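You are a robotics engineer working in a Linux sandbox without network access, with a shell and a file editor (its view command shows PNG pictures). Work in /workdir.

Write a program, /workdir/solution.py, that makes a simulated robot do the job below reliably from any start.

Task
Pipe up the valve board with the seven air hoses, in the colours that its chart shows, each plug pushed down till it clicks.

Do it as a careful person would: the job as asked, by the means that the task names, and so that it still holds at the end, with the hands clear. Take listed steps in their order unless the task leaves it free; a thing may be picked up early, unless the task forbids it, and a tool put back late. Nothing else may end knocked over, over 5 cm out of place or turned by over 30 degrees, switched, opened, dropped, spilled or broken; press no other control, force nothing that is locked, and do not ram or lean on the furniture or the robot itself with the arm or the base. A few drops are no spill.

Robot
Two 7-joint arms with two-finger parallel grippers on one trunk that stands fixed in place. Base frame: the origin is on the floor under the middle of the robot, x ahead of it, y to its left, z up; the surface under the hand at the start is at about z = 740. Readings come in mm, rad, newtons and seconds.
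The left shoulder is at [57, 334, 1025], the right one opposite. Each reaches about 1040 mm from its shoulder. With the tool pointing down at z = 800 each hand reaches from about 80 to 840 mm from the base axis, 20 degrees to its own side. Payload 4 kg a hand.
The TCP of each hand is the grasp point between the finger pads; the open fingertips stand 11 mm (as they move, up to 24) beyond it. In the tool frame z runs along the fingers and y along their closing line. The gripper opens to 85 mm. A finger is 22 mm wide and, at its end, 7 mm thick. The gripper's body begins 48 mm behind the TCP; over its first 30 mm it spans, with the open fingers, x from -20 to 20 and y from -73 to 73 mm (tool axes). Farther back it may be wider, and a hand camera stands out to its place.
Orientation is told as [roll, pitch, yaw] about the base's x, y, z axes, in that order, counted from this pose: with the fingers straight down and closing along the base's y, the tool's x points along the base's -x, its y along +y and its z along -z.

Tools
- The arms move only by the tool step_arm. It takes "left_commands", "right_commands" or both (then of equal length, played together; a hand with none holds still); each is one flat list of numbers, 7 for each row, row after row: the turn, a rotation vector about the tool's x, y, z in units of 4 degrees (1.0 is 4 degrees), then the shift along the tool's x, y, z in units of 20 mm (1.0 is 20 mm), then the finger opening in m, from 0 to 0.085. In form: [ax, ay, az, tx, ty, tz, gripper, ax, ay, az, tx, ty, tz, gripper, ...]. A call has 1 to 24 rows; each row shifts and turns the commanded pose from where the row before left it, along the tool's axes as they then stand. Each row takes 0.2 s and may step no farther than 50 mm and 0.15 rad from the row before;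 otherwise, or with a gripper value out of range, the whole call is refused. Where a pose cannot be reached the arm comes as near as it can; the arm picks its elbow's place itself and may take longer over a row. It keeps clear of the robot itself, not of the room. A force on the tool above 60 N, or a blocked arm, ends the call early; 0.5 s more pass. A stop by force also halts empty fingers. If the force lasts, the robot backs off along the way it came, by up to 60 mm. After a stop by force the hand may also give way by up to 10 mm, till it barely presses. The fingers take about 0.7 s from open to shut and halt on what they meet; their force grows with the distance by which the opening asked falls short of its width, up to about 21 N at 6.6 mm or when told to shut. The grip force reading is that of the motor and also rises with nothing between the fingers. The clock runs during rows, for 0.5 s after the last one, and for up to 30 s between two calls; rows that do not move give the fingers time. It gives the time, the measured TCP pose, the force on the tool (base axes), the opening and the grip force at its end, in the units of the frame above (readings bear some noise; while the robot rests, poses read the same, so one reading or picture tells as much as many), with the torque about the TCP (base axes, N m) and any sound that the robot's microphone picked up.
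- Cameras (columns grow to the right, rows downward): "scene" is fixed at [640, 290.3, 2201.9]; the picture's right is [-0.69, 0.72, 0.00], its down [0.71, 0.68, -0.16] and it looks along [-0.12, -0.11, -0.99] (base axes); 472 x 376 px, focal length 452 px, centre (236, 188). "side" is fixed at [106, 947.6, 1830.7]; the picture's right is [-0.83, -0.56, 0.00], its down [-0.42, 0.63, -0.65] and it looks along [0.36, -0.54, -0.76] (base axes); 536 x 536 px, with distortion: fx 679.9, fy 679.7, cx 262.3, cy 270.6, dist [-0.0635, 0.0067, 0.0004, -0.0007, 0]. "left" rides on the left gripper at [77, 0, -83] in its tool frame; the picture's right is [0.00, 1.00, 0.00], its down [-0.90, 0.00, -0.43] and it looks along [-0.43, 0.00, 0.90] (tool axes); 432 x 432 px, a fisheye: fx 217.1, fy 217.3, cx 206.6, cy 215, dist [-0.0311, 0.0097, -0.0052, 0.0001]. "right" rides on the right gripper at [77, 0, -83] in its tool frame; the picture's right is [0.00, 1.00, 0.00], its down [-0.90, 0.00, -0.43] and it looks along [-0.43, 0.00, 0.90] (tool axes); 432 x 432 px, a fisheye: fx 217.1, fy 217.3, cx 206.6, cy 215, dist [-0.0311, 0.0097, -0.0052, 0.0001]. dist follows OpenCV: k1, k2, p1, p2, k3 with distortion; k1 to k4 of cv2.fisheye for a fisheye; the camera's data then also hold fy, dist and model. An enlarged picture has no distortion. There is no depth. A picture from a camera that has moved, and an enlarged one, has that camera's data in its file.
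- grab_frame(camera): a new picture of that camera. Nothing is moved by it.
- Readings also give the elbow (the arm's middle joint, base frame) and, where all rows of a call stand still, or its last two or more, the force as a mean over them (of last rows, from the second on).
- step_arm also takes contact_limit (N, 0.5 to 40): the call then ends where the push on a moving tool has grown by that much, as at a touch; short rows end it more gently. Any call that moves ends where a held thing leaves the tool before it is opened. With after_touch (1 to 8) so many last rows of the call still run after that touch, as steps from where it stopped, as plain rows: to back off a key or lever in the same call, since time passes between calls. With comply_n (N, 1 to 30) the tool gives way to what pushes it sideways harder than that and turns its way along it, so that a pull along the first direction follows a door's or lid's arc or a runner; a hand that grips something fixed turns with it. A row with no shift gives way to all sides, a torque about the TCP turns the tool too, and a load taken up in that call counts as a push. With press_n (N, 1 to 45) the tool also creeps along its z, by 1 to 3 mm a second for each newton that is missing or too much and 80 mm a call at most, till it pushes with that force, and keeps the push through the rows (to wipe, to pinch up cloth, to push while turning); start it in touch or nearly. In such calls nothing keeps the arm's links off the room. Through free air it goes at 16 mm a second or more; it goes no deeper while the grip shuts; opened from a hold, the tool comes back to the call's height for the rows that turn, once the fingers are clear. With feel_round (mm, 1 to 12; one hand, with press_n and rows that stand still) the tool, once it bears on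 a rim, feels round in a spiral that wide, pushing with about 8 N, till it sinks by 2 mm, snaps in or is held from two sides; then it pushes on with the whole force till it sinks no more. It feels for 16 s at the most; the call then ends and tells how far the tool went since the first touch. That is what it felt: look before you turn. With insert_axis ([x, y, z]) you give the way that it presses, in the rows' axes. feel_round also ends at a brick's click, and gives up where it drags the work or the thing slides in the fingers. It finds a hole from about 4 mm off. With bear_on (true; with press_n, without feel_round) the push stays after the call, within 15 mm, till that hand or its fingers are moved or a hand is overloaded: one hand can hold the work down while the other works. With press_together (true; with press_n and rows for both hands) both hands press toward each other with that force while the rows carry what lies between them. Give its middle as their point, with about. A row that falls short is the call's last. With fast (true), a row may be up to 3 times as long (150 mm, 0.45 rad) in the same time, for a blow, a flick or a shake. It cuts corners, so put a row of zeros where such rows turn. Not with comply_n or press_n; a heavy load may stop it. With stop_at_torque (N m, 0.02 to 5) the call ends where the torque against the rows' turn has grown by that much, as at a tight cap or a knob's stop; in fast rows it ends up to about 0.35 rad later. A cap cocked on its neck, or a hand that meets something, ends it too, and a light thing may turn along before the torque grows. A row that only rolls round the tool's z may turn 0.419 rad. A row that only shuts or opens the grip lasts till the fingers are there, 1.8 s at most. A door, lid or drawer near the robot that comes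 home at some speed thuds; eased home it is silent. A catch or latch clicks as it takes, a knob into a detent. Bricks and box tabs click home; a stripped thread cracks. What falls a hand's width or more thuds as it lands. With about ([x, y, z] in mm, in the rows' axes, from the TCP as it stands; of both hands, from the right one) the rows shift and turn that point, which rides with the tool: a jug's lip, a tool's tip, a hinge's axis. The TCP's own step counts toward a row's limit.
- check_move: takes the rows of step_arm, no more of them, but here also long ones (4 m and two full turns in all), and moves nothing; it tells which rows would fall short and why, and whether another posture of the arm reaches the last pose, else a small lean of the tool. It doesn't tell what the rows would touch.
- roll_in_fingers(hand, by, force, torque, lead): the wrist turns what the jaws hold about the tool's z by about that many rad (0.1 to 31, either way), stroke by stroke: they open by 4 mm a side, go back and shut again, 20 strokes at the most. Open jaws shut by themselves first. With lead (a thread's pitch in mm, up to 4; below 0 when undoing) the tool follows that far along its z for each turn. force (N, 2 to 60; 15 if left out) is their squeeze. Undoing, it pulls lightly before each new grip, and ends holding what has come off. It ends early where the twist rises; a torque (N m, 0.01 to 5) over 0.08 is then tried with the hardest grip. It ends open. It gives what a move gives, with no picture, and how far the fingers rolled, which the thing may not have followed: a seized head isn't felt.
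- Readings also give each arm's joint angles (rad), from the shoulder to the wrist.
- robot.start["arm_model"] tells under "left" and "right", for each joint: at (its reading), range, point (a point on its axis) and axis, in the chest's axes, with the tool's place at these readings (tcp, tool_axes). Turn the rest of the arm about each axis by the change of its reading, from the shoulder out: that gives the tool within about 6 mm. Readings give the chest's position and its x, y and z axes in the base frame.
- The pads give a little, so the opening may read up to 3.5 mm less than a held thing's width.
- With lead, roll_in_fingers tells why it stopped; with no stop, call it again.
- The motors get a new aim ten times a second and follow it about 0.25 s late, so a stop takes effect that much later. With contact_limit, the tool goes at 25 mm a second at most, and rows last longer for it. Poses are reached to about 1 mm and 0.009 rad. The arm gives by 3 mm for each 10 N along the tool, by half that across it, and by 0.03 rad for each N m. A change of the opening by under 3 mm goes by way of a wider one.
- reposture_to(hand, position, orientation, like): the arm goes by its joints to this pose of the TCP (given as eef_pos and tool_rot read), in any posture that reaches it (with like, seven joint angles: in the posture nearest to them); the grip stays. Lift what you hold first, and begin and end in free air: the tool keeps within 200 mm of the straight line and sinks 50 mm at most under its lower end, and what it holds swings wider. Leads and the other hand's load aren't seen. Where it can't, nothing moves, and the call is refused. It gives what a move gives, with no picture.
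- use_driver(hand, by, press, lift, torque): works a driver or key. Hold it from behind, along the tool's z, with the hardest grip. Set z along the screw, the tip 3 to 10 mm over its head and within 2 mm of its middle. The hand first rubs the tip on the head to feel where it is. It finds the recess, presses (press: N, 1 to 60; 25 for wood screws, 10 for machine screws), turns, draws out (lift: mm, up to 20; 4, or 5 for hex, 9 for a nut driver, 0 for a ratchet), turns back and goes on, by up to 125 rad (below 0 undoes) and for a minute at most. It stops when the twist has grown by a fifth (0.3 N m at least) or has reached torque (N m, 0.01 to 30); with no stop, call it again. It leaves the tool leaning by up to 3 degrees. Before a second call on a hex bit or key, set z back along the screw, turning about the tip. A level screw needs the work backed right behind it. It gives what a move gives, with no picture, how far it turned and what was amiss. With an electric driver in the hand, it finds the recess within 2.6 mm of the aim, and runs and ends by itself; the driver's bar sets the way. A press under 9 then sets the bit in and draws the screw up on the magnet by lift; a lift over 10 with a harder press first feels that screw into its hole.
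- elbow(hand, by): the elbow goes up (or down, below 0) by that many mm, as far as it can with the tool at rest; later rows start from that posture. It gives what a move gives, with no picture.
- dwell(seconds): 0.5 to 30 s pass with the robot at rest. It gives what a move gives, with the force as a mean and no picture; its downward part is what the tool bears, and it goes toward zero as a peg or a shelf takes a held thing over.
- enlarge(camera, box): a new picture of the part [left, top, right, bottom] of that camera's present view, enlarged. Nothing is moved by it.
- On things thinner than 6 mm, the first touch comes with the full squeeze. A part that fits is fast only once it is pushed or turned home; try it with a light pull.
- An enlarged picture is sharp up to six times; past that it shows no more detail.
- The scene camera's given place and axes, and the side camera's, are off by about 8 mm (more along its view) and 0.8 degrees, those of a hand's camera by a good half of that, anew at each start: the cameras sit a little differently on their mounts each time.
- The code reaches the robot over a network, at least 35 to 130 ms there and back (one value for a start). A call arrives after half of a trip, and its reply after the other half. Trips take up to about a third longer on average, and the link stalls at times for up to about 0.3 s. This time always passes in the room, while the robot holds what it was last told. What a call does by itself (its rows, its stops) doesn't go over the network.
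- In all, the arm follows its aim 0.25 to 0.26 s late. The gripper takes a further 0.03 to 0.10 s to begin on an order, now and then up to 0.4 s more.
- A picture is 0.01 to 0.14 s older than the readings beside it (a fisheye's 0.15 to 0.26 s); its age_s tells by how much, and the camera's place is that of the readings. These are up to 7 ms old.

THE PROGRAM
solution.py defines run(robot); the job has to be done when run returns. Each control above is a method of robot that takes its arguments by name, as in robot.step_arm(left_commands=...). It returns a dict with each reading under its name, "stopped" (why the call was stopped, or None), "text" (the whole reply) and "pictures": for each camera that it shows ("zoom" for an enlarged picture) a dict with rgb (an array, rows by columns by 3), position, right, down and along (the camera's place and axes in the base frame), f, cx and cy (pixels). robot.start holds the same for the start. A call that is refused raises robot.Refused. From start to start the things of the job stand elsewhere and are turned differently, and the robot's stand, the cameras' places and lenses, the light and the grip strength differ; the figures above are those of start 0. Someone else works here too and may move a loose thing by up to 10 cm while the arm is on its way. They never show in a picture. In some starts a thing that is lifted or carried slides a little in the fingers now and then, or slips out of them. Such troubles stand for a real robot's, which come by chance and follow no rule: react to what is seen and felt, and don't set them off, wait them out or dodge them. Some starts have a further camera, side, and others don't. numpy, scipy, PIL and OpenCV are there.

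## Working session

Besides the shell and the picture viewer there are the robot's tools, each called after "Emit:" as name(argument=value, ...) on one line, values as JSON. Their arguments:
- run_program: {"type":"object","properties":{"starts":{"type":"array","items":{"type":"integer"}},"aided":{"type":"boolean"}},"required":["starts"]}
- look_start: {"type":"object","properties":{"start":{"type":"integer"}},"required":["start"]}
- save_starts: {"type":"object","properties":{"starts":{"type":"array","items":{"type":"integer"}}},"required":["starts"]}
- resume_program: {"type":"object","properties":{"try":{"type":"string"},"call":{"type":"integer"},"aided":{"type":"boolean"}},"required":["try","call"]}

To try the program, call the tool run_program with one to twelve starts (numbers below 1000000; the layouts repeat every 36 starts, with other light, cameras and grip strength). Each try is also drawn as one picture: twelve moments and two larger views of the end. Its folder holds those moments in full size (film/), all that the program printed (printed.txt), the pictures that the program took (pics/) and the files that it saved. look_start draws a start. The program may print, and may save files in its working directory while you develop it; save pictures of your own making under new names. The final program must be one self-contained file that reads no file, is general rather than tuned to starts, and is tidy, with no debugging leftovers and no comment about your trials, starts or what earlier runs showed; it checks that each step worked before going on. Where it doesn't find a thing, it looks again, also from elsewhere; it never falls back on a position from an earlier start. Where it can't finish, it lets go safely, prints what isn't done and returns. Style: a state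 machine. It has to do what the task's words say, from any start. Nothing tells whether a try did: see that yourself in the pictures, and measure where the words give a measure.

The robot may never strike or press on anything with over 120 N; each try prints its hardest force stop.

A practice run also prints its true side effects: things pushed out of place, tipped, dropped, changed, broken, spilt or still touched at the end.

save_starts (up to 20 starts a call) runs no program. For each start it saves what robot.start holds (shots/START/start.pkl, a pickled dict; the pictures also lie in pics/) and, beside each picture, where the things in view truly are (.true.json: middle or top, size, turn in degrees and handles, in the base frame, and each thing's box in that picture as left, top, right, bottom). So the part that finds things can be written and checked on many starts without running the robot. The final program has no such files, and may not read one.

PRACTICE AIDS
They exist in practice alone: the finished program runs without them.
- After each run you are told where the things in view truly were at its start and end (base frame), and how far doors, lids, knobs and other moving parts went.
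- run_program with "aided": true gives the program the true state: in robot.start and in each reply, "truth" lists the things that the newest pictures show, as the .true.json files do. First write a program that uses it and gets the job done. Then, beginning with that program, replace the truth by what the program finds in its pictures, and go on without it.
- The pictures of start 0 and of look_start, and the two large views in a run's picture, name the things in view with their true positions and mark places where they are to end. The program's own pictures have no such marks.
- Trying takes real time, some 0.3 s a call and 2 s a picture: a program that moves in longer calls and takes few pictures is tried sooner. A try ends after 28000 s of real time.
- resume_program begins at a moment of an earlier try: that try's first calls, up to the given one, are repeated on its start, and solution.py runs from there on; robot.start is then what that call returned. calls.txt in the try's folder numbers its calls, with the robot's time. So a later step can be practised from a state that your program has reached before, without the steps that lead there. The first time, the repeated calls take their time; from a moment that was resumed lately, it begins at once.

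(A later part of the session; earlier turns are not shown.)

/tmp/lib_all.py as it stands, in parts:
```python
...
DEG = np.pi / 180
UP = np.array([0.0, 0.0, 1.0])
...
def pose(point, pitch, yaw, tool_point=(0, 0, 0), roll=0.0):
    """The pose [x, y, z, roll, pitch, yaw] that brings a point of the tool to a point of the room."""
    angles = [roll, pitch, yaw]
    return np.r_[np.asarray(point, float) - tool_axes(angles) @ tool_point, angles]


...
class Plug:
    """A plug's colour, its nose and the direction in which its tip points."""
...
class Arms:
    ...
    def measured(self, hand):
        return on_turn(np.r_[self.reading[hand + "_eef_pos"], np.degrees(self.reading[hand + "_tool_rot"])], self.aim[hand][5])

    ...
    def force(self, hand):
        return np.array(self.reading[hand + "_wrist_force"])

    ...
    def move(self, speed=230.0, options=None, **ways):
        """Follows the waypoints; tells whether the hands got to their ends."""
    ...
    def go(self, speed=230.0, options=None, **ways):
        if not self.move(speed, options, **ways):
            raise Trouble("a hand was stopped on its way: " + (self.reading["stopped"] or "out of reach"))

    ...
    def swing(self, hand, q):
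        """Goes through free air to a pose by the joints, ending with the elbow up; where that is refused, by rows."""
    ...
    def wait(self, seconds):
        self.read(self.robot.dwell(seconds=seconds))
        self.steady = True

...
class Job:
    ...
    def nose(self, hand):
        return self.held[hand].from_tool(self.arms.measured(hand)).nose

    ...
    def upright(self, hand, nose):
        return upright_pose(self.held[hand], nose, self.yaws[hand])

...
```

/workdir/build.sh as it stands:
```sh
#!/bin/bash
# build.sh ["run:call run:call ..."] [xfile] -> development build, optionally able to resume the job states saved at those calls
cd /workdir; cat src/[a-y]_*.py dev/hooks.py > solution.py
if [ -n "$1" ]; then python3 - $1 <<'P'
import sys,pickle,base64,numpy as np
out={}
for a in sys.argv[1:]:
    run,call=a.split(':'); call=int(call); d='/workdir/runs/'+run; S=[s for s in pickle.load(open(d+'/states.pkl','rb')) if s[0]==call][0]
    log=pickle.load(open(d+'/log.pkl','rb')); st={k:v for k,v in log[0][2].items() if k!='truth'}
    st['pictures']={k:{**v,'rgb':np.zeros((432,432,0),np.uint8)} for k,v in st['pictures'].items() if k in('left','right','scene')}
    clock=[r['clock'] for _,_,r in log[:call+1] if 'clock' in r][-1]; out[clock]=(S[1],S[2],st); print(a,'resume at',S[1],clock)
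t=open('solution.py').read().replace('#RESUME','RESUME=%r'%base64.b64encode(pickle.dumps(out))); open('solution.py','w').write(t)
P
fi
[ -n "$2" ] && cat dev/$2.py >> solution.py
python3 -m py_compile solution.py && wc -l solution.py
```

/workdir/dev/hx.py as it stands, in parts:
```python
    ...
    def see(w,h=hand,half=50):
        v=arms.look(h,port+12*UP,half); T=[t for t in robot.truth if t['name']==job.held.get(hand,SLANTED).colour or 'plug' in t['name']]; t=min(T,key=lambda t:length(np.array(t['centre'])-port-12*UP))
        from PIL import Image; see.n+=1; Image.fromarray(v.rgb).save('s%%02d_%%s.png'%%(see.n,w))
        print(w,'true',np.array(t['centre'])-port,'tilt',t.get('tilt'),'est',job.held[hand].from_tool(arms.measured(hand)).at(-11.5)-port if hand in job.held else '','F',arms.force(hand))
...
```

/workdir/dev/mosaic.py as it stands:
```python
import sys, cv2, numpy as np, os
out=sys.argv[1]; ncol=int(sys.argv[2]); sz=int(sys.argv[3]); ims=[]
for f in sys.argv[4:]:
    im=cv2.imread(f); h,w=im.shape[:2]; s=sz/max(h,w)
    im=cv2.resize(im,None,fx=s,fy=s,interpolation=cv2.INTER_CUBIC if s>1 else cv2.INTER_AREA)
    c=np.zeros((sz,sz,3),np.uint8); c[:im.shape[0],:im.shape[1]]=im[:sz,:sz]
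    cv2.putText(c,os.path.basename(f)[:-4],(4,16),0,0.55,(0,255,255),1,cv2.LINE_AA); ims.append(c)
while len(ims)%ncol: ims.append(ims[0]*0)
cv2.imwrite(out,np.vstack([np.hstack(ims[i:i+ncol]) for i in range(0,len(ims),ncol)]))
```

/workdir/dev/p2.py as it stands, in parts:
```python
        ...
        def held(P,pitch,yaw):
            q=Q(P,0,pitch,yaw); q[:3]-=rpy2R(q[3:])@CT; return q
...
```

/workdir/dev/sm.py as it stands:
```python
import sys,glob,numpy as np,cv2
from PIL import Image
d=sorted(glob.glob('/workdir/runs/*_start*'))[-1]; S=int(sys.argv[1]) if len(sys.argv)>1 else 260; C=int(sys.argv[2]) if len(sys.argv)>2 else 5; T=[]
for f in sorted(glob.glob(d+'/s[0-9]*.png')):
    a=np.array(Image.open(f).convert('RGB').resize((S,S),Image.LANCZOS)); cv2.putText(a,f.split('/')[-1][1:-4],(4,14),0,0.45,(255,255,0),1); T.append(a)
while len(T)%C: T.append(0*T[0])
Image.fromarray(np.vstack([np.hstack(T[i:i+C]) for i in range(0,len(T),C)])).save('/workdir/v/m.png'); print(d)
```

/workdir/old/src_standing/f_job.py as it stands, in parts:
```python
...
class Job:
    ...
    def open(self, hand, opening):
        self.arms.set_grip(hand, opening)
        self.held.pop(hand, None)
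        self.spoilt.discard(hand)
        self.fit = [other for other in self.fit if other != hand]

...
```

Emit:
resume_program(try="052_start114", call=371, aided=true)

```text
start 114: the program ran to its end; ended at 588 s after 8 calls; force stops 0; side effects: ah white4 a is still touched; picture: runs/055_start114/film.png
truly, at the start (base frame, mm): red air hose middle [496.0, 464.0, 743.0]; red hose plug middle [470.0, 354.0, 746.0], turned 176.0 degrees; red hose plug middle [510.0, 351.0, 746.0], turned -3.0 degrees; blue air hose middle [577.0, 407.0, 743.0]; blue hose plug middle [555.0, 296.0, 746.0], turned 179.0 degrees; blue hose plug middle [595.0, 295.0, 746.0], turned 0.0 degrees; blue air hose middle [651.0, -333.0, 743.0]; blue hose plug middle [601.0, -230.0, 746.0], turned -164.0 degrees; blue hose plug middle [639.0, -219.0, 746.0], turned 16.0 degrees; blue air hose middle [793.0, 424.0, 743.0]; blue hose plug middle [744.0, 322.0, 746.0], turned 162.0 degrees; blue hose plug middle [783.0, 310.0, 746.0], turned -17.0 degrees; white air hose middle [464.0, -316.0, 743.0]; white hose plug middle [458.0, -203.0, 746.0], turned 172.0 degrees; white hose plug middle [498.0, -208.0, 746.0], turned 172.0 degrees; white air hose middle [637.0, 462.0, 743.0]
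truly, at the end (base frame, mm): red air hose middle [496.0, 464.0, 743.0]; red hose plug middle [470.0, 354.0, 746.0], turned 176.0 degrees; red hose plug middle [510.0, 351.0, 746.0], turned -3.0 degrees; blue air hose middle [630.0, 70.0, 822.0]; blue hose plug middle [605.0, 140.0, 810.0], turned 79.0 degrees; blue hose plug middle [704.0, 60.0, 800.0], turned 175.0 degrees; blue air hose middle [651.0, -333.0, 743.0]; blue hose plug middle [601.0, -230.0, 746.0], turned -164.0 degrees; blue hose plug middle [639.0, -219.0, 746.0], turned 16.0 degrees; blue air hose middle [793.0, 424.0, 743.0]; blue hose plug middle [744.0, 322.0, 746.0], turned 162.0 degrees; blue hose plug middle [783.0, 310.0, 746.0], turned -17.0 degrees; white air hose middle [640.0, 127.0, 846.0]; white hose plug middle [704.0, 21.0, 800.0], turned 83.0 degrees; white hose plug middle [520.0, 140.0, 810.0], turned 118.0 degrees; white air hose middle [640.0, 46.0, 845.0]
[524.3  36.  845.5   0.  -30.6   6.4] [ 0.3 -2.8  6.7]
[524.2  36.3 845.5] [-0.8 -2.2  6.3]
[524.1  36.7 845.5] [ 0.1 -1.7  6.2]
[524.   37.  845.5] [-0.4 -0.3  6.8]
[523.9  37.2 845.5] [ 0.  -0.3  6.3]
own true [-19.6 100.1  11.6] tilt 1 est [-5.9 -1.5 24.1] F [ 0.  -0.3  6.3]
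side true [-19.6 100.1  11.6] tilt 1 est [-6.4 -0.9 24.1] F [-0.4 -0.3  6.3]
```

Emit:
resume_program(try="052_start114", call=379, aided=true)

```text
start 114: the program ran to its end; ended at 606 s after 8 calls; force stops 0; side effects: ah white4 a is still touched; picture: runs/056_start114/film.png
truly, at the start (base frame, mm): red air hose middle [496.0, 464.0, 743.0]; red hose plug middle [470.0, 354.0, 746.0], turned 176.0 degrees; red hose plug middle [510.0, 351.0, 746.0], turned -3.0 degrees; blue air hose middle [577.0, 407.0, 743.0]; blue hose plug middle [555.0, 296.0, 746.0], turned 179.0 degrees; blue hose plug middle [595.0, 295.0, 746.0], turned 0.0 degrees; blue air hose middle [651.0, -333.0, 743.0]; blue hose plug middle [601.0, -230.0, 746.0], turned -164.0 degrees; blue hose plug middle [639.0, -219.0, 746.0], turned 16.0 degrees; blue air hose middle [793.0, 424.0, 743.0]; blue hose plug middle [744.0, 322.0, 746.0], turned 162.0 degrees; blue hose plug middle [783.0, 310.0, 746.0], turned -17.0 degrees; white air hose middle [464.0, -316.0, 743.0]; white hose plug middle [458.0, -203.0, 746.0], turned 172.0 degrees; white hose plug middle [498.0, -208.0, 746.0], turned 172.0 degrees; white air hose middle [637.0, 462.0, 743.0]
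truly, at the end (base frame, mm): red air hose middle [496.0, 464.0, 743.0]; red hose plug middle [470.0, 354.0, 746.0], turned 176.0 degrees; red hose plug middle [510.0, 351.0, 746.0], turned -3.0 degrees; blue air hose middle [631.0, 70.0, 821.0]; blue hose plug middle [605.0, 140.0, 810.0], turned 79.0 degrees; blue hose plug middle [704.0, 60.0, 800.0], turned 175.0 degrees; blue air hose middle [651.0, -333.0, 743.0]; blue hose plug middle [601.0, -230.0, 746.0], turned -164.0 degrees; blue hose plug middle [639.0, -219.0, 746.0], turned 16.0 degrees; blue air hose middle [793.0, 424.0, 743.0]; blue hose plug middle [744.0, 322.0, 746.0], turned 162.0 degrees; blue hose plug middle [783.0, 310.0, 746.0], turned -17.0 degrees; white air hose middle [640.0, 127.0, 846.0]; white hose plug middle [704.0, 21.0, 800.0], turned 83.0 degrees; white hose plug middle [520.0, 140.0, 810.0], turned 118.0 degrees; white air hose middle [654.0, 43.0, 828.0]
[521.7  41.5 828.    0.1 -21.3   6. ] [-0.6 -0.4  0.7]
[521.8  41.5 828. ] [-0.7 -0.6  0. ]
[521.9  41.5 828.1] [-1.1  0.5  0.2]
[521.9  41.5 828.1] [0.  0.2 0.2]
[521.9  41.5 828.1] [-0.2 -1.   0.5]
own true [-19.6 100.1  11.6] tilt 1 est [-11.7   2.3   5.4] F [-0.2 -1.   0.5]
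side true [-19.6 100.1  11.6] tilt 1 est [-11.7   2.3   5.4] F [-0.6 -0.3  0.3]
```

```bash
cd /workdir && ./py dev/mosaic.py v/m.png 4 330 runs/055_start114/s0*.png runs/056_start114/s0*.png
```

```text
(no output)
```

View /workdir/v/m.png

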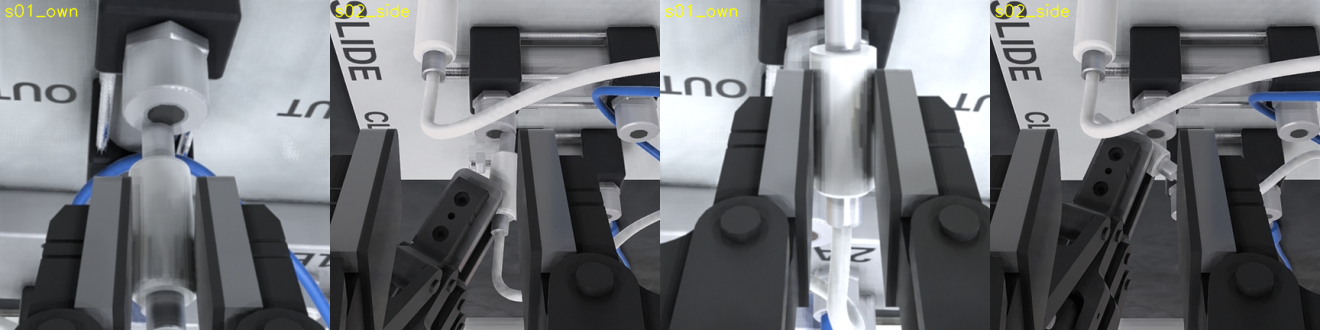

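```bash
cd /workdir && cat > dev/body.py <<'E'
def rd(w): print(w,np.round(job.nose(hand)-port,1),np.round(arms.measured(hand)[3:],1),arms.force(hand),arms.reading[hand+'_joint angles'][2:5])
job.held[hand]=Plug('white',job.held[hand].middle+14*np.array([np.sin(30.6*DEG),0,np.cos(30.6*DEG)]),(np.sin(30.6*DEG),0,np.cos(30.6*DEG)))
rd('start')
for z in (16,16,14,12,10,8):
    arms.move(**{hand:job.upright(hand,port+z*UP)}); rd('z%d'%z)
    for _ in range(3 if z==16 else 1): arms.wait(0.5); rd('  w')
E
./py dev/hx.py 052_start114 right 2 1 356 >/dev/null && ./build.sh "" x12
```

```text
1844 solution.py
```

Emit:
resume_program(try="052_start114", call=367)

```text
start 114: the program ran to its end; ended at 569 s after 16 calls; force stops 0; side effects: ah white4 a is still touched; picture: runs/057_start114/film.png
truly, at the start (base frame, mm): red air hose middle [496.0, 464.0, 743.0]; red hose plug middle [470.0, 354.0, 746.0], turned 176.0 degrees; red hose plug middle [510.0, 351.0, 746.0], turned -3.0 degrees; blue air hose middle [577.0, 407.0, 743.0]; blue hose plug middle [555.0, 296.0, 746.0], turned 179.0 degrees; blue hose plug middle [595.0, 295.0, 746.0], turned 0.0 degrees; blue air hose middle [651.0, -333.0, 743.0]; blue hose plug middle [601.0, -230.0, 746.0], turned -164.0 degrees; blue hose plug middle [639.0, -219.0, 746.0], turned 16.0 degrees; blue air hose middle [793.0, 424.0, 743.0]; blue hose plug middle [744.0, 322.0, 746.0], turned 162.0 degrees; blue hose plug middle [783.0, 310.0, 746.0], turned -17.0 degrees; white air hose middle [464.0, -316.0, 743.0]; white hose plug middle [458.0, -203.0, 746.0], turned 172.0 degrees; white hose plug middle [498.0, -208.0, 746.0], turned 172.0 degrees; white air hose middle [637.0, 462.0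, 743.0]
truly, at the end (base frame, mm): red air hose middle [496.0, 464.0, 743.0]; red hose plug middle [470.0, 354.0, 746.0], turned 176.0 degrees; red hose plug middle [510.0, 351.0, 746.0], turned -3.0 degrees; blue air hose middle [630.0, 70.0, 822.0]; blue hose plug middle [605.0, 140.0, 810.0], turned 79.0 degrees; blue hose plug middle [704.0, 60.0, 800.0], turned 175.0 degrees; blue air hose middle [651.0, -333.0, 743.0]; blue hose plug middle [601.0, -230.0, 746.0], turned -164.0 degrees; blue hose plug middle [639.0, -219.0, 746.0], turned 16.0 degrees; blue air hose middle [793.0, 424.0, 743.0]; blue hose plug middle [744.0, 322.0, 746.0], turned 162.0 degrees; blue hose plug middle [783.0, 310.0, 746.0], turned -17.0 degrees; white air hose middle [640.0, 127.0, 846.0]; white hose plug middle [704.0, 21.0, 800.0], turned 83.0 degrees; white hose plug middle [520.0, 140.0, 810.0], turned 118.0 degrees; white air hose middle [648.0, 45.0, 842.0]
start [ 5.6  0.8 17.9] [ -0.4 -30.8   6.2] [0.1 0.2 0.4] [0.208, 1.73, 0.611]
z16 [-0.5  0.6 16.3] [  0.1 -30.6   5.9] [-0.6  0.2  0.7] [0.213, 1.749, 0.613]
  w [-0.6  0.8 16.3] [  0.1 -30.5   5.9] [-0.8  0.4  0.6] [0.209, 1.747, 0.613]
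  w [-0.5  0.7 16.3] [  0.1 -30.5   5.9] [0.3 0.2 0.6] [0.211, 1.747, 0.613]
  w [-0.5  0.7 16.3] [  0.1 -30.5   5.9] [ 0.  -1.   0.8] [0.211, 1.747, 0.613]
z16 [-0.5  0.7 16.3] [  0.1 -30.5   5.9] [-0.1 -0.3  1.7] [0.211, 1.747, 0.613]
  w [-0.5  0.7 16.3] [  0.1 -30.5   5.9] [-0.2 -0.3  0. ] [0.211, 1.747, 0.613]
  w [-0.5  0.7 16.3] [  0.1 -30.5   5.9] [-0.3 -0.3  0.2] [0.211, 1.747, 0.613]
  w [-0.5  0.7 16.3] [  0.1 -30.5   5.9] [ 0.3  0.1 -0.2] [0.211, 1.747, 0.613]
z14 [-0.1  0.8 16.2] [  0.3 -30.6   5.9] [-1.3 -0.6  3.2] [0.211, 1.749, 0.614]
  w [ 0.1  0.6 16.2] [  0.4 -30.7   5.9] [-0.8  0.2  1.9] [0.215, 1.752, 0.616]
z12 [ 0.1  0.6 16.2] [  0.3 -30.8   5.8] [-1.  -0.2  5.2] [0.22, 1.754, 0.618]
  w [ 0.1  0.7 16.2] [  0.3 -30.8   5.8] [-0.6 -0.7  5.1] [0.222, 1.754, 0.618]
z10 [ 0.1  0.8 15.8] [  0.3 -30.9   5.8] [-0.4 -0.7  7.4] [0.223, 1.754, 0.62]
  w [ 0.2  0.9 15.8] [  0.3 -30.9   5.8] [-0.5 -1.2  7. ] [0.223, 1.754, 0.62]
z8 [ 1.2  0.9 15.6] [  0.4 -31.2   5.6] [ 2.  -0.4 10.1] [0.232, 1.756, 0.623]
  w [ 1.1  1.1 15.6] [  0.4 -31.2   5.6] [-0.1 -1.   9.8] [0.232, 1.756, 0.623]
```

```bash
cd /workdir && cat > dev/body.py <<'E'
def rd(w): print(w,np.round(job.nose(hand)-port,1),np.round(arms.measured(hand)[3:],1),arms.force(hand),arms.reading[hand+'_wrist_torque'])
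job.held[hand]=Plug('white',job.held[hand].middle+14*np.array([np.sin(30.6*DEG),0,np.cos(30.6*DEG)]),(np.sin(30.6*DEG),0,np.cos(30.6*DEG)))
for z in (16,12,9):
    arms.move(**{hand:job.upright(hand,port+z*UP)})
arms.wait(2); rd('pressed'); see('own',hand,30)
arms.swing('left',pose(port+(-10,150,106),-30,270))
arms.go(80,left=pose(port+(-45,120,70),-55,290)); see('side','left',45); see('side','left',140)
arms.go(80,left=pose(port+(30,120,120),-20,260)); see('side','left',45)
arms.wait(2); rd('pressed')
E
./py dev/hx.py 052_start114 right 2 1 356 >/dev/null && ./build.sh "" x12
```

```text
1847 solution.py
```

Emit:
resume_program(try="052_start114", call=367, aided=true)

```text
start 114: the program ran to its end; ended at 577 s after 14 calls; force stops 0; side effects: ah white4 a is still touched; picture: runs/058_start114/film.png
truly, at the start (base frame, mm): red air hose middle [496.0, 464.0, 743.0]; red hose plug middle [470.0, 354.0, 746.0], turned 176.0 degrees; red hose plug middle [510.0, 351.0, 746.0], turned -3.0 degrees; blue air hose middle [577.0, 407.0, 743.0]; blue hose plug middle [555.0, 296.0, 746.0], turned 179.0 degrees; blue hose plug middle [595.0, 295.0, 746.0], turned 0.0 degrees; blue air hose middle [651.0, -333.0, 743.0]; blue hose plug middle [601.0, -230.0, 746.0], turned -164.0 degrees; blue hose plug middle [639.0, -219.0, 746.0], turned 16.0 degrees; blue air hose middle [793.0, 424.0, 743.0]; blue hose plug middle [744.0, 322.0, 746.0], turned 162.0 degrees; blue hose plug middle [783.0, 310.0, 746.0], turned -17.0 degrees; white air hose middle [464.0, -316.0, 743.0]; white hose plug middle [458.0, -203.0, 746.0], turned 172.0 degrees; white hose plug middle [498.0, -208.0, 746.0], turned 172.0 degrees; white air hose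 middle [637.0, 462.0, 743.0]
truly, at the end (base frame, mm): red air hose middle [496.0, 464.0, 743.0]; red hose plug middle [470.0, 354.0, 746.0], turned 176.0 degrees; red hose plug middle [510.0, 351.0, 746.0], turned -3.0 degrees; blue air hose middle [630.0, 70.0, 822.0]; blue hose plug middle [605.0, 140.0, 810.0], turned 79.0 degrees; blue hose plug middle [704.0, 60.0, 800.0], turned 175.0 degrees; blue air hose middle [651.0, -333.0, 743.0]; blue hose plug middle [601.0, -230.0, 746.0], turned -164.0 degrees; blue hose plug middle [639.0, -219.0, 746.0], turned 16.0 degrees; blue air hose middle [793.0, 424.0, 743.0]; blue hose plug middle [744.0, 322.0, 746.0], turned 162.0 degrees; blue hose plug middle [783.0, 310.0, 746.0], turned -17.0 degrees; white air hose middle [640.0, 127.0, 846.0]; white hose plug middle [704.0, 21.0, 800.0], turned 83.0 degrees; white hose plug middle [520.0, 140.0, 810.0], turned 118.0 degrees; white air hose middle [648.0, 45.0, 841.0]
pressed [ 1.5  1.4 15.7] [  0.5 -31.1   5.7] [ 0.2 -1.2  9.3] [0.01, -0.16, -0.01]
own true [-19.6 100.1  11.6] tilt 1 est [ 1.4  1.3 27.2] F [ 0.2 -1.2  9.3]
side true [-19.6 100.1  11.6] tilt 1 est [ 1.5  1.5 27.1] F [ 0.5 -0.8  9.2]
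side true [-19.6 100.1  11.6] tilt 1 est [ 1.5  1.5 27.1] F [ 0.5 -0.8  9.2]
side true [-19.6 100.1  11.6] tilt 1 est [ 1.5  1.5 27.1] F [-0.7 -0.3  8.4]
pressed [ 1.6  1.6 15.6] [  0.6 -31.1   5.7] [ 0.5 -0.3  8.8] [-0.02, -0.11, 0.02]
```

```bash
cd /workdir && ./py dev/sm.py 480 2
```

```text
/workdir/runs/058_start114
```

View /workdir/v/m.png

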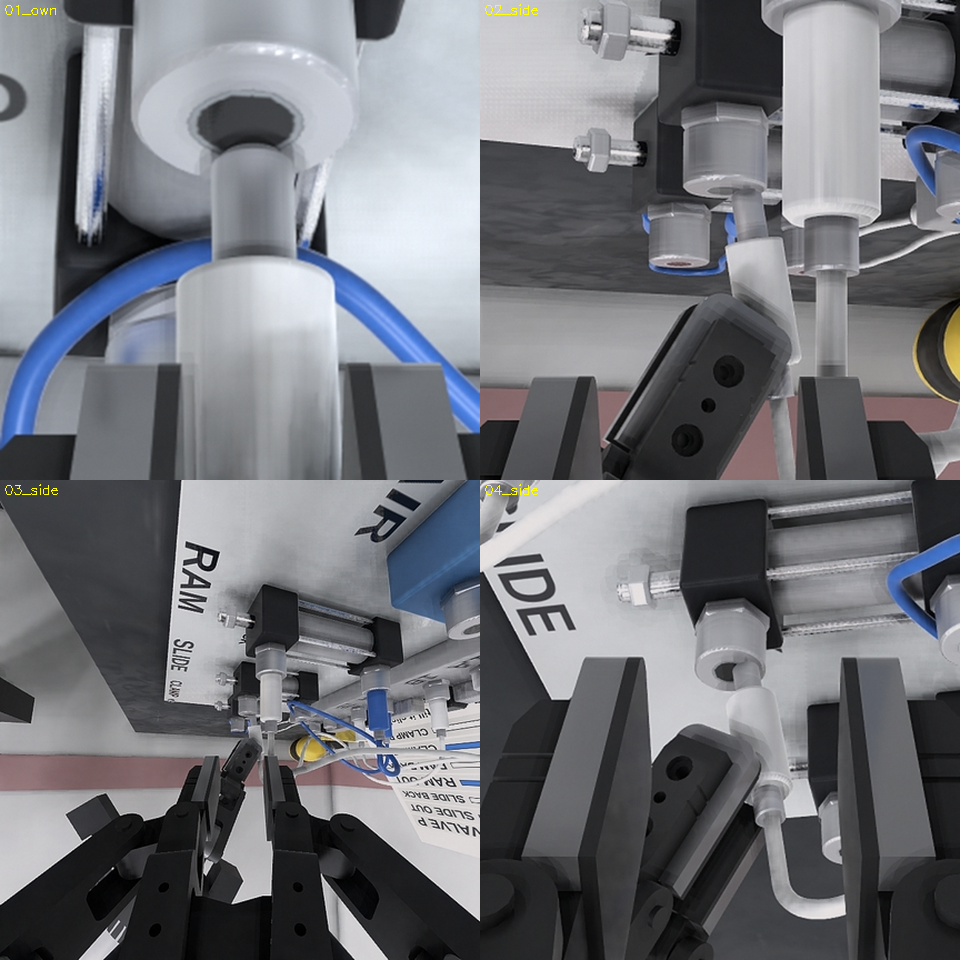

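```bash
cd /workdir && cat > dev/q3.py <<'E'
import pickle,numpy as np
np.set_printoptions(precision=1,suppress=True,linewidth=200)
R=pickle.load(open('/tmp/ins.pkl','rb')); logs={}; out=[]
for r in R:
    if r['run'] not in logs: logs={r['run']:pickle.load(open('/workdir/runs/%s/log.pkl'%r['run'],'rb'))}
    n,k,rd=logs[r['run']][r['call']]; h='left' if 'left_commands' in k else 'right'; yaw=rd[h+'_tool_rot'][2]
    M=np.array([[np.cos(yaw),np.sin(yaw),0],[-np.sin(yaw),np.cos(yaw),0],[0,0,1]])
    r['hand']=h; r['yaw']=np.degrees(yaw)
    for key in 'efp':
        if key in r: r[key+'h']=M@r[key]
    if 'f' in r: L=logs[r['run']]; r['dt']=L[r['call']+1][2]['clock']-rd['clock']; r['fF']=M@np.array(L[r['call']+1][2][h+'_wrist_force']); r['txt']=[l for l in L[r['call']+1][2]['text'].splitlines() if 'first touch' in l]
pickle.dump(R,open('/tmp/ins2.pkl','wb'))
F=[r for r in R if 'f' in r and r['n']==1]
for lo,hi in ((8,9),(9,10),(10,10.5),(10.5,11),(11,11.5),(11.5,12),(12,13),(13,20)):
    S=[r for r in F if lo<=r['e'][2]<hi]; a=np.array([r['fh'] for r in S])
    print(lo,hi,len(S),'felt mean',a.mean(0),'sd',a.std(0),'dt',np.percentile([r['dt'] for r in S],[50,90,100]), 'along',np.percentile(a[:,0],[0,10,90,100]))
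for r in F:
    if r['dt']>9 or r['e'][2]>12 or abs(r['fh'][0])>3: print(r['run'],r['port'],r['eh'],r['fh'],'%.1f'%r['dt'],r['fF'],r.get('ph'),r.get('snap'))
E
./py dev/q3.py
```

```text
8 9 71 felt mean [-0.5  0.1  4.1] sd [1.1 0.5 0.7] dt [ 9.1 17.2 17.4] along [-3.1 -2.   1.1  2. ]
9 10 76 felt mean [-0.6 -0.1  4.4] sd [1.1 0.4 0.7] dt [ 8.6 17.2 17.5] along [-2.7 -2.3  0.6  2.6]
10 10.5 57 felt mean [-0.4 -0.1  4.3] sd [1.3 0.5 0.7] dt [ 8.7 17.4 17.5] along [-4.  -1.8  1.4  2.8]
10.5 11 55 felt mean [-0.8  0.   4.6] sd [1.3 0.4 0.7] dt [ 8.7 17.4 17.5] along [-3.9 -2.6  0.7  2.5]
11 11.5 42 felt mean [-0.7  0.1  4.9] sd [1.4 0.4 0.7] dt [ 8.4 17.4 17.6] along [-5.2 -2.7  0.7  3.2]
11.5 12 22 felt mean [-0.8 -0.1  5.2] sd [1.3 0.4 0.7] dt [ 4.6 17.4 17.5] along [-3.7 -2.5  0.7  1. ]
12 13 13 felt mean [ 0.3 -0.5  5.4] sd [1.7 2.2 2.3] dt [ 8.2 17.4 17.4] along [-2.  -1.7  2.4  4.6]
13 20 5 felt mean [-3.   0.2  7.7] sd [2.  0.2 1.8] dt [ 7.5 11.1 12.1] along [-5.6 -5.3 -0.8 -0.5]
033_start41 2B [-0.5 -0.  10.5] [-1.2  0.6  4.4] 17.2 [-7.1 -5.9  5.3] [-0.3  0.3 -0.1] True
033_start41 RAM BACK [-0.   0.1  9.2] [-1.7  0.4  3.7] 17.2 [-1.9  1.2  6.9] [-1.   0.2 -0.6] True
033_start41 SLIDE OUT [ 0.3 -0.1  8.6] [-0.9  0.6  4. ] 9.2 [-1.   0.7 -0.7] [-0.1  0.3 -0.3] True
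033_start41 3A [-0.5  0.2  8.1] [-0.6  0.8  4.8] 9.8 [-0.1  0.  -0.9] [-0.8  0.7  0.3] True
033_start49 2B [-0.7 -0.1 10.4] [ 2.1 -0.3  2.8] 17.4 [-7.3  1.7  5.4] [ 4.5 -0.4  1.2] False
033_start49 SLIDE OUT [ 0.5 -0.2  9.8] [-2.7 -0.3  2.8] 17.4 [ 1.6 -3.9  6.1] [-1.2  0.1 -3.6] True
033_start49 P [ 0.2  0.3 10.7] [0.2 0.6 4.6] 9.1 [-0.1  0.2 -0.5] [ 0.4  0.5 -0.1] True
033_start49 3B [-0.5  0.1 10.1] [ 2.1 -0.5  3.1] 17.4 [0.6 6.  7.3] [ 0.6 -0.1 -5.6] True
033_start49 3A [-0.2  0.  10. ] [ 0.4 -0.2  4.7] 9.4 [-0.2  0.   1.2] [-0.  -0.3 -0.6] True
033_start49 CLAMP OUT [ 1.   0.4 11.8] [1.  0.3 3.8] 17.5 [ 0.5 -1.9  3.3] [ 0.7 -0.2 -0.6] True
033_start50 2B [ 0.   1.6 12.1] [-0.6 -0.2  6.1] 2.4 [-0.2 -1.2  0.3] [-0.8 -0.2 -0.1] True
033_start50 RAM BACK [-0.5  0.1  8.1] [-0.4  0.1  3.8] 17.1 [-2.2  1.4  8.9] [-0.8 -0.2 -0.2] True
033_start50 SLIDE OUT [0.4 0.2 9. ] [-0.5  0.1  6.1] 9.4 [ 0.9  0.5 -1.5] [-0.4  0.1  1. ] True
033_start51 RAM OUT [ 0.3  0.2 11.1] [0.4 0.3 5.5] 9.2 [ 0.4  0.5 -1.1] [-0.1  0.2  0.9] True
033_start51 1B [ 0.2 -0.   8.6] [-0.6  0.7  3.6] 17.2 [ 5.8 -4.1  6.1] [-0.4  0.5 -0.4] True
033_start51 SLIDE BACK [ 0.3  0.2 12. ] [0.8 0.1 5.6] 17.2 [-8.4 -0.5  5.5] [2.4 0.2 1.8] True
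033_start51 3B [ 0.6  0.1 10.5] [0.8 0.2 4.4] 17.4 [-2.  -6.2  3.7] [ 0.4  0.4 -0.1] True
033_start51 CLAMP BACK [-0.   0.2  8.1] [-0.3  0.4  3.5] 17.2 [-1.   1.2  7.4] [-0.2  0.5 -0.7] True
033_start51 SLIDE OUT [ 1.   0.3 11.3] [-0.9  0.6  6.3] 9.1 [ 0.8 -0.2 -0.6] [-0.7  0.6  1.6] True
033_start53 RAM BACK [-0.3 -0.4  9.7] [-2.4  0.1  3.8] 17.2 [ 0.8 -2.4  5.3] [-3.4 -0.1 -5.8] True
033_start53 1A [-0.7  0.5 10.6] [0.3 1.1 4.4] 9.1 [ 0.5 -0.6 -1.3] [ 0.2  0.6 -1.1] True
033_start53 SLIDE OUT [-0.  -0.2 10.2] [-1.7  0.5  3.4] 17.4 [ -1.9 -10.3   8.3] [-1.   0.7 -0.8] True
033_start53 CLAMP OUT [-0.5  0.1 10.9] [-3.9  0.2  3.6] 17.4 [-3.6 -3.7  6.1] [-1.9 -0.1 -0.8] True
033_start53 AIR [ 0.1 -0.1 10.4] [-1.6 -0.1  3.5] 17.4 [ 2.7 -2.5  5. ] [-1.5 -0.1 -0.3] True
033_start53 3B [-0.8 -0.   8.4] [ 2.  -0.3  3.1] 17.4 [0.6 2.  4.6] [ 1.7 -0.  -0.7] True
033_start56 1B [-0.1 -0.5  8. ] [ 1.6 -0.4  3.8] 17.2 [2.5 1.3 3.9] [ 0.8  0.1 -0.4] True
033_start56 SLIDE BACK [-0.1  0.8 14.7] [-2.8  0.1  8.8] 4.3 [-0.1  0.6  0.3] None None
033_start56 SLIDE BACK [-0.4 -1.3 12.8] [4.6 0.3 1. ] 6.2 [-0.1  0.2 -0.1] [ 7.   0.3 -0.3] False
033_start56 SLIDE BACK [ 0.1  0.8 16.5] [-5.6  0.6 10.2] 7.5 [0.8 0.  1. ] None None
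033_start56 1A [-0.5  0.2 10.2] [-0.6  0.   4.4] 10.0 [ 0.2  1.6 -0.2] [-0.7  0.2 -0.2] True
033_start56 CLAMP OUT [-0.  -0.3 13.2] [-4.8  0.1  6.9] 9.6 [-3.3  1.   1.8] [-3.7 -0.   1. ] True
033_start59 RAM OUT [ 0.  -0.3  9.5] [0.  0.  4.2] 9.2 [ 0.1  0.  -0.7] [ 0.   0.  -0.1] True
033_start60 RAM OUT [ 1.1 -1.  11.3] [0.  0.2 4.5] 9.3 [ 0.6  0.1 -0.3] [-0.2  0.2  0. ] True
033_start60 1A [ 0.2 -0.4 10.9] [-1.  -0.2  4.1] 9.6 [-0.3 -0.   0.7] [-1.1 -0.  -0.4] True
033_start60 P [-0.3 -0.   9.7] [0.1 0.  3.5] 17.5 [-0.9 -1.2  8.2] [-0.   0.1 -0.4] True
033_start62 SLIDE BACK [ 0.3 -0.   9.9] [-0.2  0.   3.3] 17.1 [-0.3 -0.1  3.8] [-0.3  0.  -0.7] True
033_start62 3A [-0.6 -0.1 10.2] [ 1.7 -0.6  2.9] 17.4 [-9.   7.4  9.5] [ 2.4 -0.6 -0.6] True
033_start62 CLAMP OUT [ 0.2 -0.3  8.7] [-0.4  0.1  5. ] 10.0 [ 0.2 -0.1  0.8] [-0.5 -0.1  0.2] True
033_start63 2B [-0.2 -0.2 10. ] [-0.5  0.4  4.8] 9.1 [-0.3  0.7  0.4] [-0.1 -0.  -0.2] True
033_start63 1A [ 1.2 -0.6 10.9] [1.  0.3 4.1] 9.4 [-0.1 -0.4  0.8] [ 0.6  0.1 -0.4] True
033_start63 SLIDE OUT [-0.1 -0.1 10.4] [ 0.6 -0.   4. ] 9.9 [ 0.8 -0.6  0.6] [ 0.4 -0.1  0. ] True
033_start67 2B [-0.6 -0.2  8.9] [1.2 0.3 2.7] 17.4 [-2.6 -2.4  4.7] [ 1.7  0.2 -2.4] True
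033_start67 RAM BACK [ 0.3 -0.3 12.9] [-1.  -0.1  6.5] 3.2 [-0.   0.2 -0.1] [-2.2 -0.3 -5. ] True
033_start67 1B [ 0.1 -0.4  8.1] [ 1.1 -0.7  3.1] 17.2 [-2.3 -0.4  8.4] [ 1.1  0.1 -5.3] True
033_start67 SLIDE OUT [0. 0. 9.] [-1.   0.2  2.7] 17.2 [-5.3 -3.   7.9] [ 0.2 -0.  -8.1] True
033_start67 CLAMP OUT [ 0.7 -0.3 11.1] [ 3.2 -0.3  2.9] 17.6 [ 1.  -1.6  2.3] [ 2.9 -0.1 -1.3] True
033_start67 AIR [ 0.8 -0.7 10.7] [-1.3  0.2  2.8] 17.4 [ 0.4 -7.6  7.2] [-1.2 -0.  -5.5] True
033_start68 1A [ 1.4  0.1 12.1] [ 0.2 -0.   4.9] 7.9 [-0.2  1.5  1.8] [-0.2  0.   0. ] True
033_start68 SLIDE OUT [-0.  -0.1 11. ] [-0.2  0.   4.5] 10.1 [ 0.   0.2 -0.1] [-0.1  0.1  0.2] True
033_start68 3A [ 0.3  0.3 11.4] [ 0.5 -0.4  4. ] 17.4 [-1.9  7.   5.8] [ 0.2 -0.4  0. ] True
033_start68 AIR [-0.8 -0.3 10.7] [-0.8 -0.1  4.3] 17.4 [1.9 0.7 2.3] [-1.  -0.   0.2] True
038_start39 1B [-0.  -0.2  8.8] [0.5 0.5 4.6] 9.1 [ 1.3  1.1 -1.3] [ 0.3 -0.1 -0.1] True
038_start39 SLIDE OUT [-0.6 -0.2 10.2] [-1.9 -0.5  3.3] 17.4 [ 2.9 -1.2  5.5] [-2.4 -0.5 -6.8] True
038_start39 3A [-0.4  0.1 10.2] [-0.   0.6  3.1] 17.4 [-1.  -0.   6.6] [-0.2  0.3 -1.4] True
038_start39 CLAMP OUT [-0.  -0.4 10.6] [-3.  -0.4  3.3] 17.4 [ 0.7 -0.7  5.3] [-2.7 -0.3 -0.8] True
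038_start39 3B [0.1 0.3 8.2] [ 1.8 -0.2  3. ] 17.2 [-1.9 11.7  8.8] [ 0.7 -0.1 -4.6] True
038_start40 RAM BACK [0.  0.  8.8] [-1.   0.4  3.9] 17.2 [ 0.4 -1.8  4. ] [-0.2 -0.  -0.5] True
038_start40 1A [0.8 0.3 8.5] [0.6 0.6 4.4] 9.1 [ 1.1 -0.6 -0.2] [ 0.3  0.3 -0.1] True
038_start40 SLIDE OUT [-0.2 -0.2  9.1] [-2.3 -0.2  3.4] 17.2 [ 5.2 -2.2  4.9] [-2.7 -0.3 -2.4] True
038_start40 CLAMP OUT [0.  0.1 8.5] [-0.9  0.4  3.9] 17.1 [-3.6  0.4  6.8] [-0.5 -0.1 -0.5] True
038_start40 CLAMP BACK [-0.7  0.1  8.2] [-2.   0.4  3.8] 17.2 [-3.3 -9.8  5.5] [-1.4  0.6 -0.4] True
038_start42 RAM OUT [-0.   0.2  8.2] [-0.9  0.6  3.8] 17.2 [ 1.8 -8.4  6.8] [-0.8  0.4 -0.4] True
038_start42 1A [-0.4  0.1  8.6] [ 1.  -0.4  3.9] 17.1 [-0.7 -0.4  9.5] [ 0.7  0.3 -0.3] True
038_start42 SLIDE OUT [-0.5  0.1  8.2] [-1.   0.1  3. ] 10.8 [0.8 0.3 0.9] [-0.8 -0.2 -1.1] True
038_start42 CLAMP OUT [-0.4  0.1  9. ] [-2.4  0.2  4.3] 17.1 [10.2 -0.6  4.2] [-2.3  0.2  0.2] True
038_start42 P [-0.5  0.2  8.1] [ 1.  -0.3  4.2] 17.1 [1.  9.  3.5] [ 0.7 -0.5 -0.2] True
038_start42 3B [-1.1  0.2  8.4] [-2.8  0.9  3.7] 17.2 [-4.5 -4.8  6. ] [-1.6  0.6 -0.5] True
038_start44 RAM OUT [ 0.1 -0.1 11.1] [ 0.9 -0.1  4.2] 17.2 [ 4.2 -1.1  5.4] [0.7 0.  0.1] True
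038_start44 SLIDE BACK [ 1.9 -0.1  9.2] [2.6 0.  3. ] 17.1 [-1.7 -1.1  5.1] [ 2.5  0.1 -0.8] True
038_start44 SLIDE OUT [-0.4  0.1 10.5] [-0.2  0.5  3.9] 9.6 [-0.4 -0.3 -0.9] [-0.3  0.1 -0.2] True
038_start45 RAM OUT [ 0.   0.  10.7] [0.3 0.8 4.6] 9.4 [-0.1 -0.1  1.4] [ 0.1  0.7 -0.3] True
038_start45 RAM BACK [-0.   0.1  9.7] [-0.2  0.3  3.6] 17.2 [-9.6  1.6  6.1] [ 0.2  0.2 -0.5] True
038_start45 SLIDE BACK [-0.2  0.3  9.4] [-2.7  0.8  4.2] 17.1 [ 7.8 -5.9  6.2] [-2.5  0.2  0.2] True
038_start45 SLIDE OUT [-0.2  0.1  8.5] [-2.8  0.5  3.8] 17.2 [-1.4 -2.1  6.6] [-0.9  0.4 -0.7] True
038_start45 CLAMP BACK [0.5 0.3 9.4] [-2.4  0.5  3.7] 17.1 [-3.7 -0.7  5.3] [-1.4  0.5 -0.4] True
038_start46 SLIDE BACK [-0.1  0.7 11.9] [-2.2  1.1  4.1] 17.4 [ 1.  -1.1  4.3] [-2.2  0.4 -0.1] True
038_start46 CLAMP OUT [-0.9 -0.1  8.2] [-2.1  0.1  4.1] 17.2 [-2.9  1.9  8.5] [-1.7 -0.  -0.1] True
038_start46 3B [-0.9  0.2 12.1] [0.1 0.2 5.1] 8.2 [-0.  -0.3  1.5] [ 0.1 -0.1  0.1] True
038_start46 1A [-1.1 -0.1  8.2] [-2.4  0.9  3.9] 17.4 [ 6.3 -7.3  7.4] [-2.3  0.6 -0.1] True
038_start46 P [ 1.3 -0.1 12.1] [0.3 0.  4.6] 17.4 [2.2 1.5 4.7] [-0.1  0.2  0.7] True
038_start47 2A [-0.4 -0.5 10.1] [ 0.4 -0.6  3. ] 17.2 [-0.6  0.   8.8] [ 0.2 -0.3 -1. ] True
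038_start47 1B [-0.8 -0.3  8.9] [-0.9  0.2  4.5] 9.1 [-0.3 -0.5 -0.7] [-0.8  0.  -0.5] True
038_start47 SLIDE BACK [-0.1  0.  10.3] [-3.1  0.9  3.6] 17.3 [ 4.4 -8.   6.9] [-3.   0.6 -0.1] True
038_start47 CLAMP OUT [ 0.5 -0.  10.8] [-3.1  0.5  3.6] 17.4 [-0.2 -6.2  4.3] [-2.7  0.6 -0.5] True
038_start47 AIR [-0.9 -0.2 10.6] [-3.7 -0.2  4.4] 17.4 [-1.3 -1.6  8.3] [-2.8  0.1  0.1] True
038_start47 CLAMP BACK [0.1 0.1 8.6] [-3.1  0.5  4.1] 8.4 [-0.3  0.8  0.1] [-2.   0.2 -0.6] True
038_start48 RAM BACK [ 0.3 -0.2 10.2] [-0.5 -0.1  3.9] 17.2 [-0.1 -0.9  8.5] [-0.2 -0.3  0. ] True
038_start48 SLIDE BACK [-0.2  0.7 10.5] [-2.3 -0.3  4.9] 10.5 [0.1 0.6 0.9] [-2.3 -0.4  2.4] False
038_start48 SLIDE OUT [ 0.8 -0.5 11.3] [ 0.3 -0.   4.2] 10.5 [-0.9 -0.4 -0.3] [ 0.1 -0.1  0. ] True
038_start52 SLIDE BACK [ 1.2  0.1 11.3] [1.7 0.4 4.2] 9.5 [ 0.5 -0.1 -0.9] [1.  0.6 0. ] True
038_start52 AIR [ 0.2 -1.5 11.5] [0.5 0.3 4.9] 9.1 [-0.   0.4 -0.8] [0.4 0.1 0.4] True
038_start79 RAM BACK [ 1.  -0.2 11.5] [-3.7  0.5  3.7] 17.4 [-2.  -6.   6.7] [-2.7  0.1 -6.7] True
038_start79 SLIDE BACK [ 0.3 -0.  10.1] [-1.9  0.   3.3] 17.4 [ 4.7 -5.8  6.2] [-2.4 -0.1 -5.4] True
038_start79 SLIDE OUT [ 0.1  0.4 12.2] [-1.9  1.4  3.4] 17.4 [-3.  -5.2  8.2] [-1.7  0.2 -4.8] True
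038_start79 AIR [ 0.6 -0.1 11.3] [-2.8 -0.1  3.4] 17.4 [-1.6 -6.5  7.2] [-1.8 -0.1 -1. ] True
038_start79 CLAMP BACK [-0.1 -0.2  9.6] [-2.2 -0.   3.1] 17.2 [ 2.6 -8.2  3.7] [-1.9  0.1 -1. ] True
038_start85 2A [-0.1 -0.5  9.5] [ 0.7 -1.   3.7] 17.4 [3.7 9.2 3.5] [ 0.7 -1.  -0.2] True
038_start85 RAM OUT [ 1.7  1.1 12.9] [ 2.7 -8.  11.8] 14.7 [ 2.3 -0.8  6. ] None None
038_start85 2B [-0.4  0.4 10.7] [-2.   0.8  4.1] 17.5 [-6.9 -6.6  7.8] [-0.9  0.9 -0.3] True
038_start98 RAM BACK [0.8 0.2 8.5] [-1.6  0.1  1.3] 17.2 [ 0.6 -4.4  4. ] [-0.5  0.1 -5.2] True
038_start98 SLIDE OUT [ 0.3  0.  10.9] [2.5 0.  2.8] 17.5 [-6.3 -1.3  4.6] [ 4.2 -0.  -1.1] True
038_start98 CLAMP OUT [ 0.8 -0.   9.9] [-1.2  0.2  3.3] 17.4 [-6.8 -3.4  6.6] [ 0.2  0.3 -1.6] True
038_start98 AIR [-0.8 -0.4 11.4] [-5.2  0.4  3.8] 17.4 [-0.7 -1.   5.1] [-3.5  0.1 -0.4] True
038_start98 CLAMP BACK [-0.7  0.   9.2] [ 2.1 -0.4  2.8] 17.2 [-6.4  5.1  7.8] [ 3.1 -0.6 -5.6] True
040_start37 2B [0.1 0.2 8.3] [ 0.6 -0.2  3.6] 17.4 [-1.6  0.5  7.3] [ 0.2 -0.2 -0.5] True
040_start38 AIR [-0.3 -0.4  8.6] [-1.2 -1.1  3.9] 17.2 [ 1.5 -0.6  5.4] [-0.9 -0.7 -0.4] True
040_start43 SLIDE OUT [ 0.6  0.6 11.8] [-3.2  0.1  4.1] 17.2 [-3.6 -2.8  8.8] [-2.7  0.3 -0.2] True
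040_start43 CLAMP BACK [ 0.2 -0.2 10.9] [-2.2  0.2  3.9] 17.4 [-3.5  0.1  7.7] [-1.   0.1 -0.7] True
040_start54 SLIDE BACK [-0.2 -0.1  8.8] [0.7 0.3 3.6] 17.2 [ 0.4 -0.7  4. ] [ 0.4  0.3 -0.3] True
040_start54 1A [-0.2  0.1  8.5] [ 0.8 -0.5  3.7] 17.4 [6.5 2.5 4.6] [ 0.5 -0.4 -0.7] True
040_start54 3A [-0.1 -0.4 10.8] [0.8 0.1 3.8] 17.3 [ 2.  -2.   1.7] [ 0.2  0.1 -0.3] True
040_start54 3B [ 0.2 -1.5 12.3] [-2.  -0.1  5.7] 4.9 [-0.3 -0.6 -0.3] [-1.4  0.1  0.4] True
040_start55 SLIDE BACK [ 1.4 -0.3 11.1] [-1.9  0.2  6.2] 17.2 [ 7.5 -4.7  6.4] [-1.9 -0.   1.7] True
040_start57 2A [ 0.3 -0.1  8.2] [-0.5 -0.   4.6] 10.2 [ 0.7 -0.  -0.5] [-0.3 -0.   0. ] True
040_start57 RAM OUT [ 0.5  0.2 12.9] [-0.7 -0.1  6.9] 3.4 [0.7 0.5 0.1] [-1.2 -0.1  1. ] True
040_start57 SLIDE OUT [ 0.6 -0.2 10.1] [-1.8  0.   3.6] 17.4 [-0.6  1.3  6.7] [ 0.3 -0.1 -1.1] True
040_start58 RAM OUT [-0.6  0.   8.1] [-0.9  0.9  3.7] 17.2 [ 3.1 -3.3  3.6] [-0.9  0.6 -0.5] True
040_start58 2B [ 1.6  1.4 12. ] [-0.5 -0.4  4.7] 9.2 [ 0.4 -0.2  0.1] [-0.4 -0.2 -0.1] True
040_start58 SLIDE BACK [-0.2  0.2 10.5] [-0.3  0.4  4.4] 17.3 [ 6.7 -5.4  6.5] [-0.4  0.2  0.5] True
040_start58 AIR [ 0.3 -0.2  8.3] [-0.1 -0.2  5. ] 9.8 [ 0.3 -0.5 -0.5] [-0.  -0.1  0.4] True
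040_start58 3B [-0.2  0.1 11.7] [-0.6 -0.3  4.8] 10.2 [ 0.7 -0.1 -1. ] [-0.7 -0.1  0.1] True
040_start65 RAM BACK [0.2 0.2 9.1] [-1.4  0.1  3.7] 17.2 [-0.3 -1.6  4.2] [-1.2 -0.2 -3.3] True
040_start65 SLIDE BACK [ 0.4 -0.   8. ] [0.6 0.4 3.5] 17.2 [-6.9 -1.9  6.6] [ 1.9  0.1 -1.4] True
040_start65 SLIDE OUT [ 0.  0. 11.] [-2.7  0.2  3.7] 17.4 [  0.  -10.1   8. ] [-1.4  0.7 -0.7] True
040_start65 3A [-0.2  0.3 10.3] [2.1 0.1 3. ] 17.4 [-3.6  3.9  8.7] [ 1.9 -0.1 -1. ] True
040_start65 AIR [-0.  -0.2 10.3] [-4.  -0.4  3.5] 17.2 [ 0.8 -0.2  6.9] [-2.6 -0.4 -1. ] True
040_start65 3B [-0.1 -0.   8.7] [1.5 0.4 3.8] 17.4 [-8.8 -5.2  4.4] [4.7 0.4 2. ] False
040_start66 SLIDE OUT [ 0.5  0.8 13.8] [-0.5  0.1  7.8] 2.9 [0.1 0.1 0.9] [-0.1  0.1  2.2] True
040_start66 P [ 0.5  0.  10.6] [0.6 0.5 4.7] 9.4 [ 0.8 -0.6  0.2] [ 0.3  0.2 -0.1] True
040_start66 AIR [-0.3 -0.4  9.9] [-0.  -0.3  4.8] 9.2 [-0.5  0.1  0.5] [-0.1 -0.4  0.3] True
040_start69 2A [-0.  -0.6 10.3] [-0.9  1.   3.7] 17.5 [ 5.9 -8.   6. ] [-0.9  0.7 -0.6] True
040_start69 SLIDE OUT [ 0.4  0.2 15.2] [-1.2  0.1  5. ] 12.1 [ 1.6 -1.2 -0.1] [-0.5  0.2 -0.4] True
040_start70 2A [ 0.4 -0.5 10.3] [0.2 0.5 4.4] 9.6 [ 0.3 -0.4 -0.8] [ 0.2  0.1 -0.3] True
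040_start70 SLIDE OUT [-0.  -0.1  9.4] [-2.2 -0.2  3.3] 17.2 [ 2.  -4.   5.8] [-1.8  0.2 -0.9] True
040_start70 CLAMP OUT [-0.5  0.1  8.5] [-3.1  0.1  3.5] 17.2 [ 2.  -5.7  2.2] [-2.7  0.2 -0.3] True
040_start71 2B [-0.3  0.2  8.7] [ 1.4 -0.1  3.7] 17.2 [-0.6 -2.8  2.4] [ 1.3  0.1 -0.4] True
040_start71 RAM BACK [ 0.1 -0.3 10.5] [-2.4  0.3  5.1] 10.2 [-0.6 -0.3 -0.3] [-2.1  0.5  1.2] False
040_start71 SLIDE BACK [ 0.1  0.3 10.1] [0.5 0.4 3.1] 17.1 [-4.6  0.3  4.8] [ 0.5  0.3 -0.4] True
040_start71 CLAMP OUT [0.1 0.1 9.9] [-2.1  0.5  3.4] 17.4 [-2.3 -0.3  8.6] [-1.5  0.3 -0.8] True
040_start71 CLAMP BACK [0.1 0.3 8.1] [-0.9  0.8  3.5] 17.1 [ 0.9 -2.6  4.9] [-0.9  0.5 -0.8] True
```

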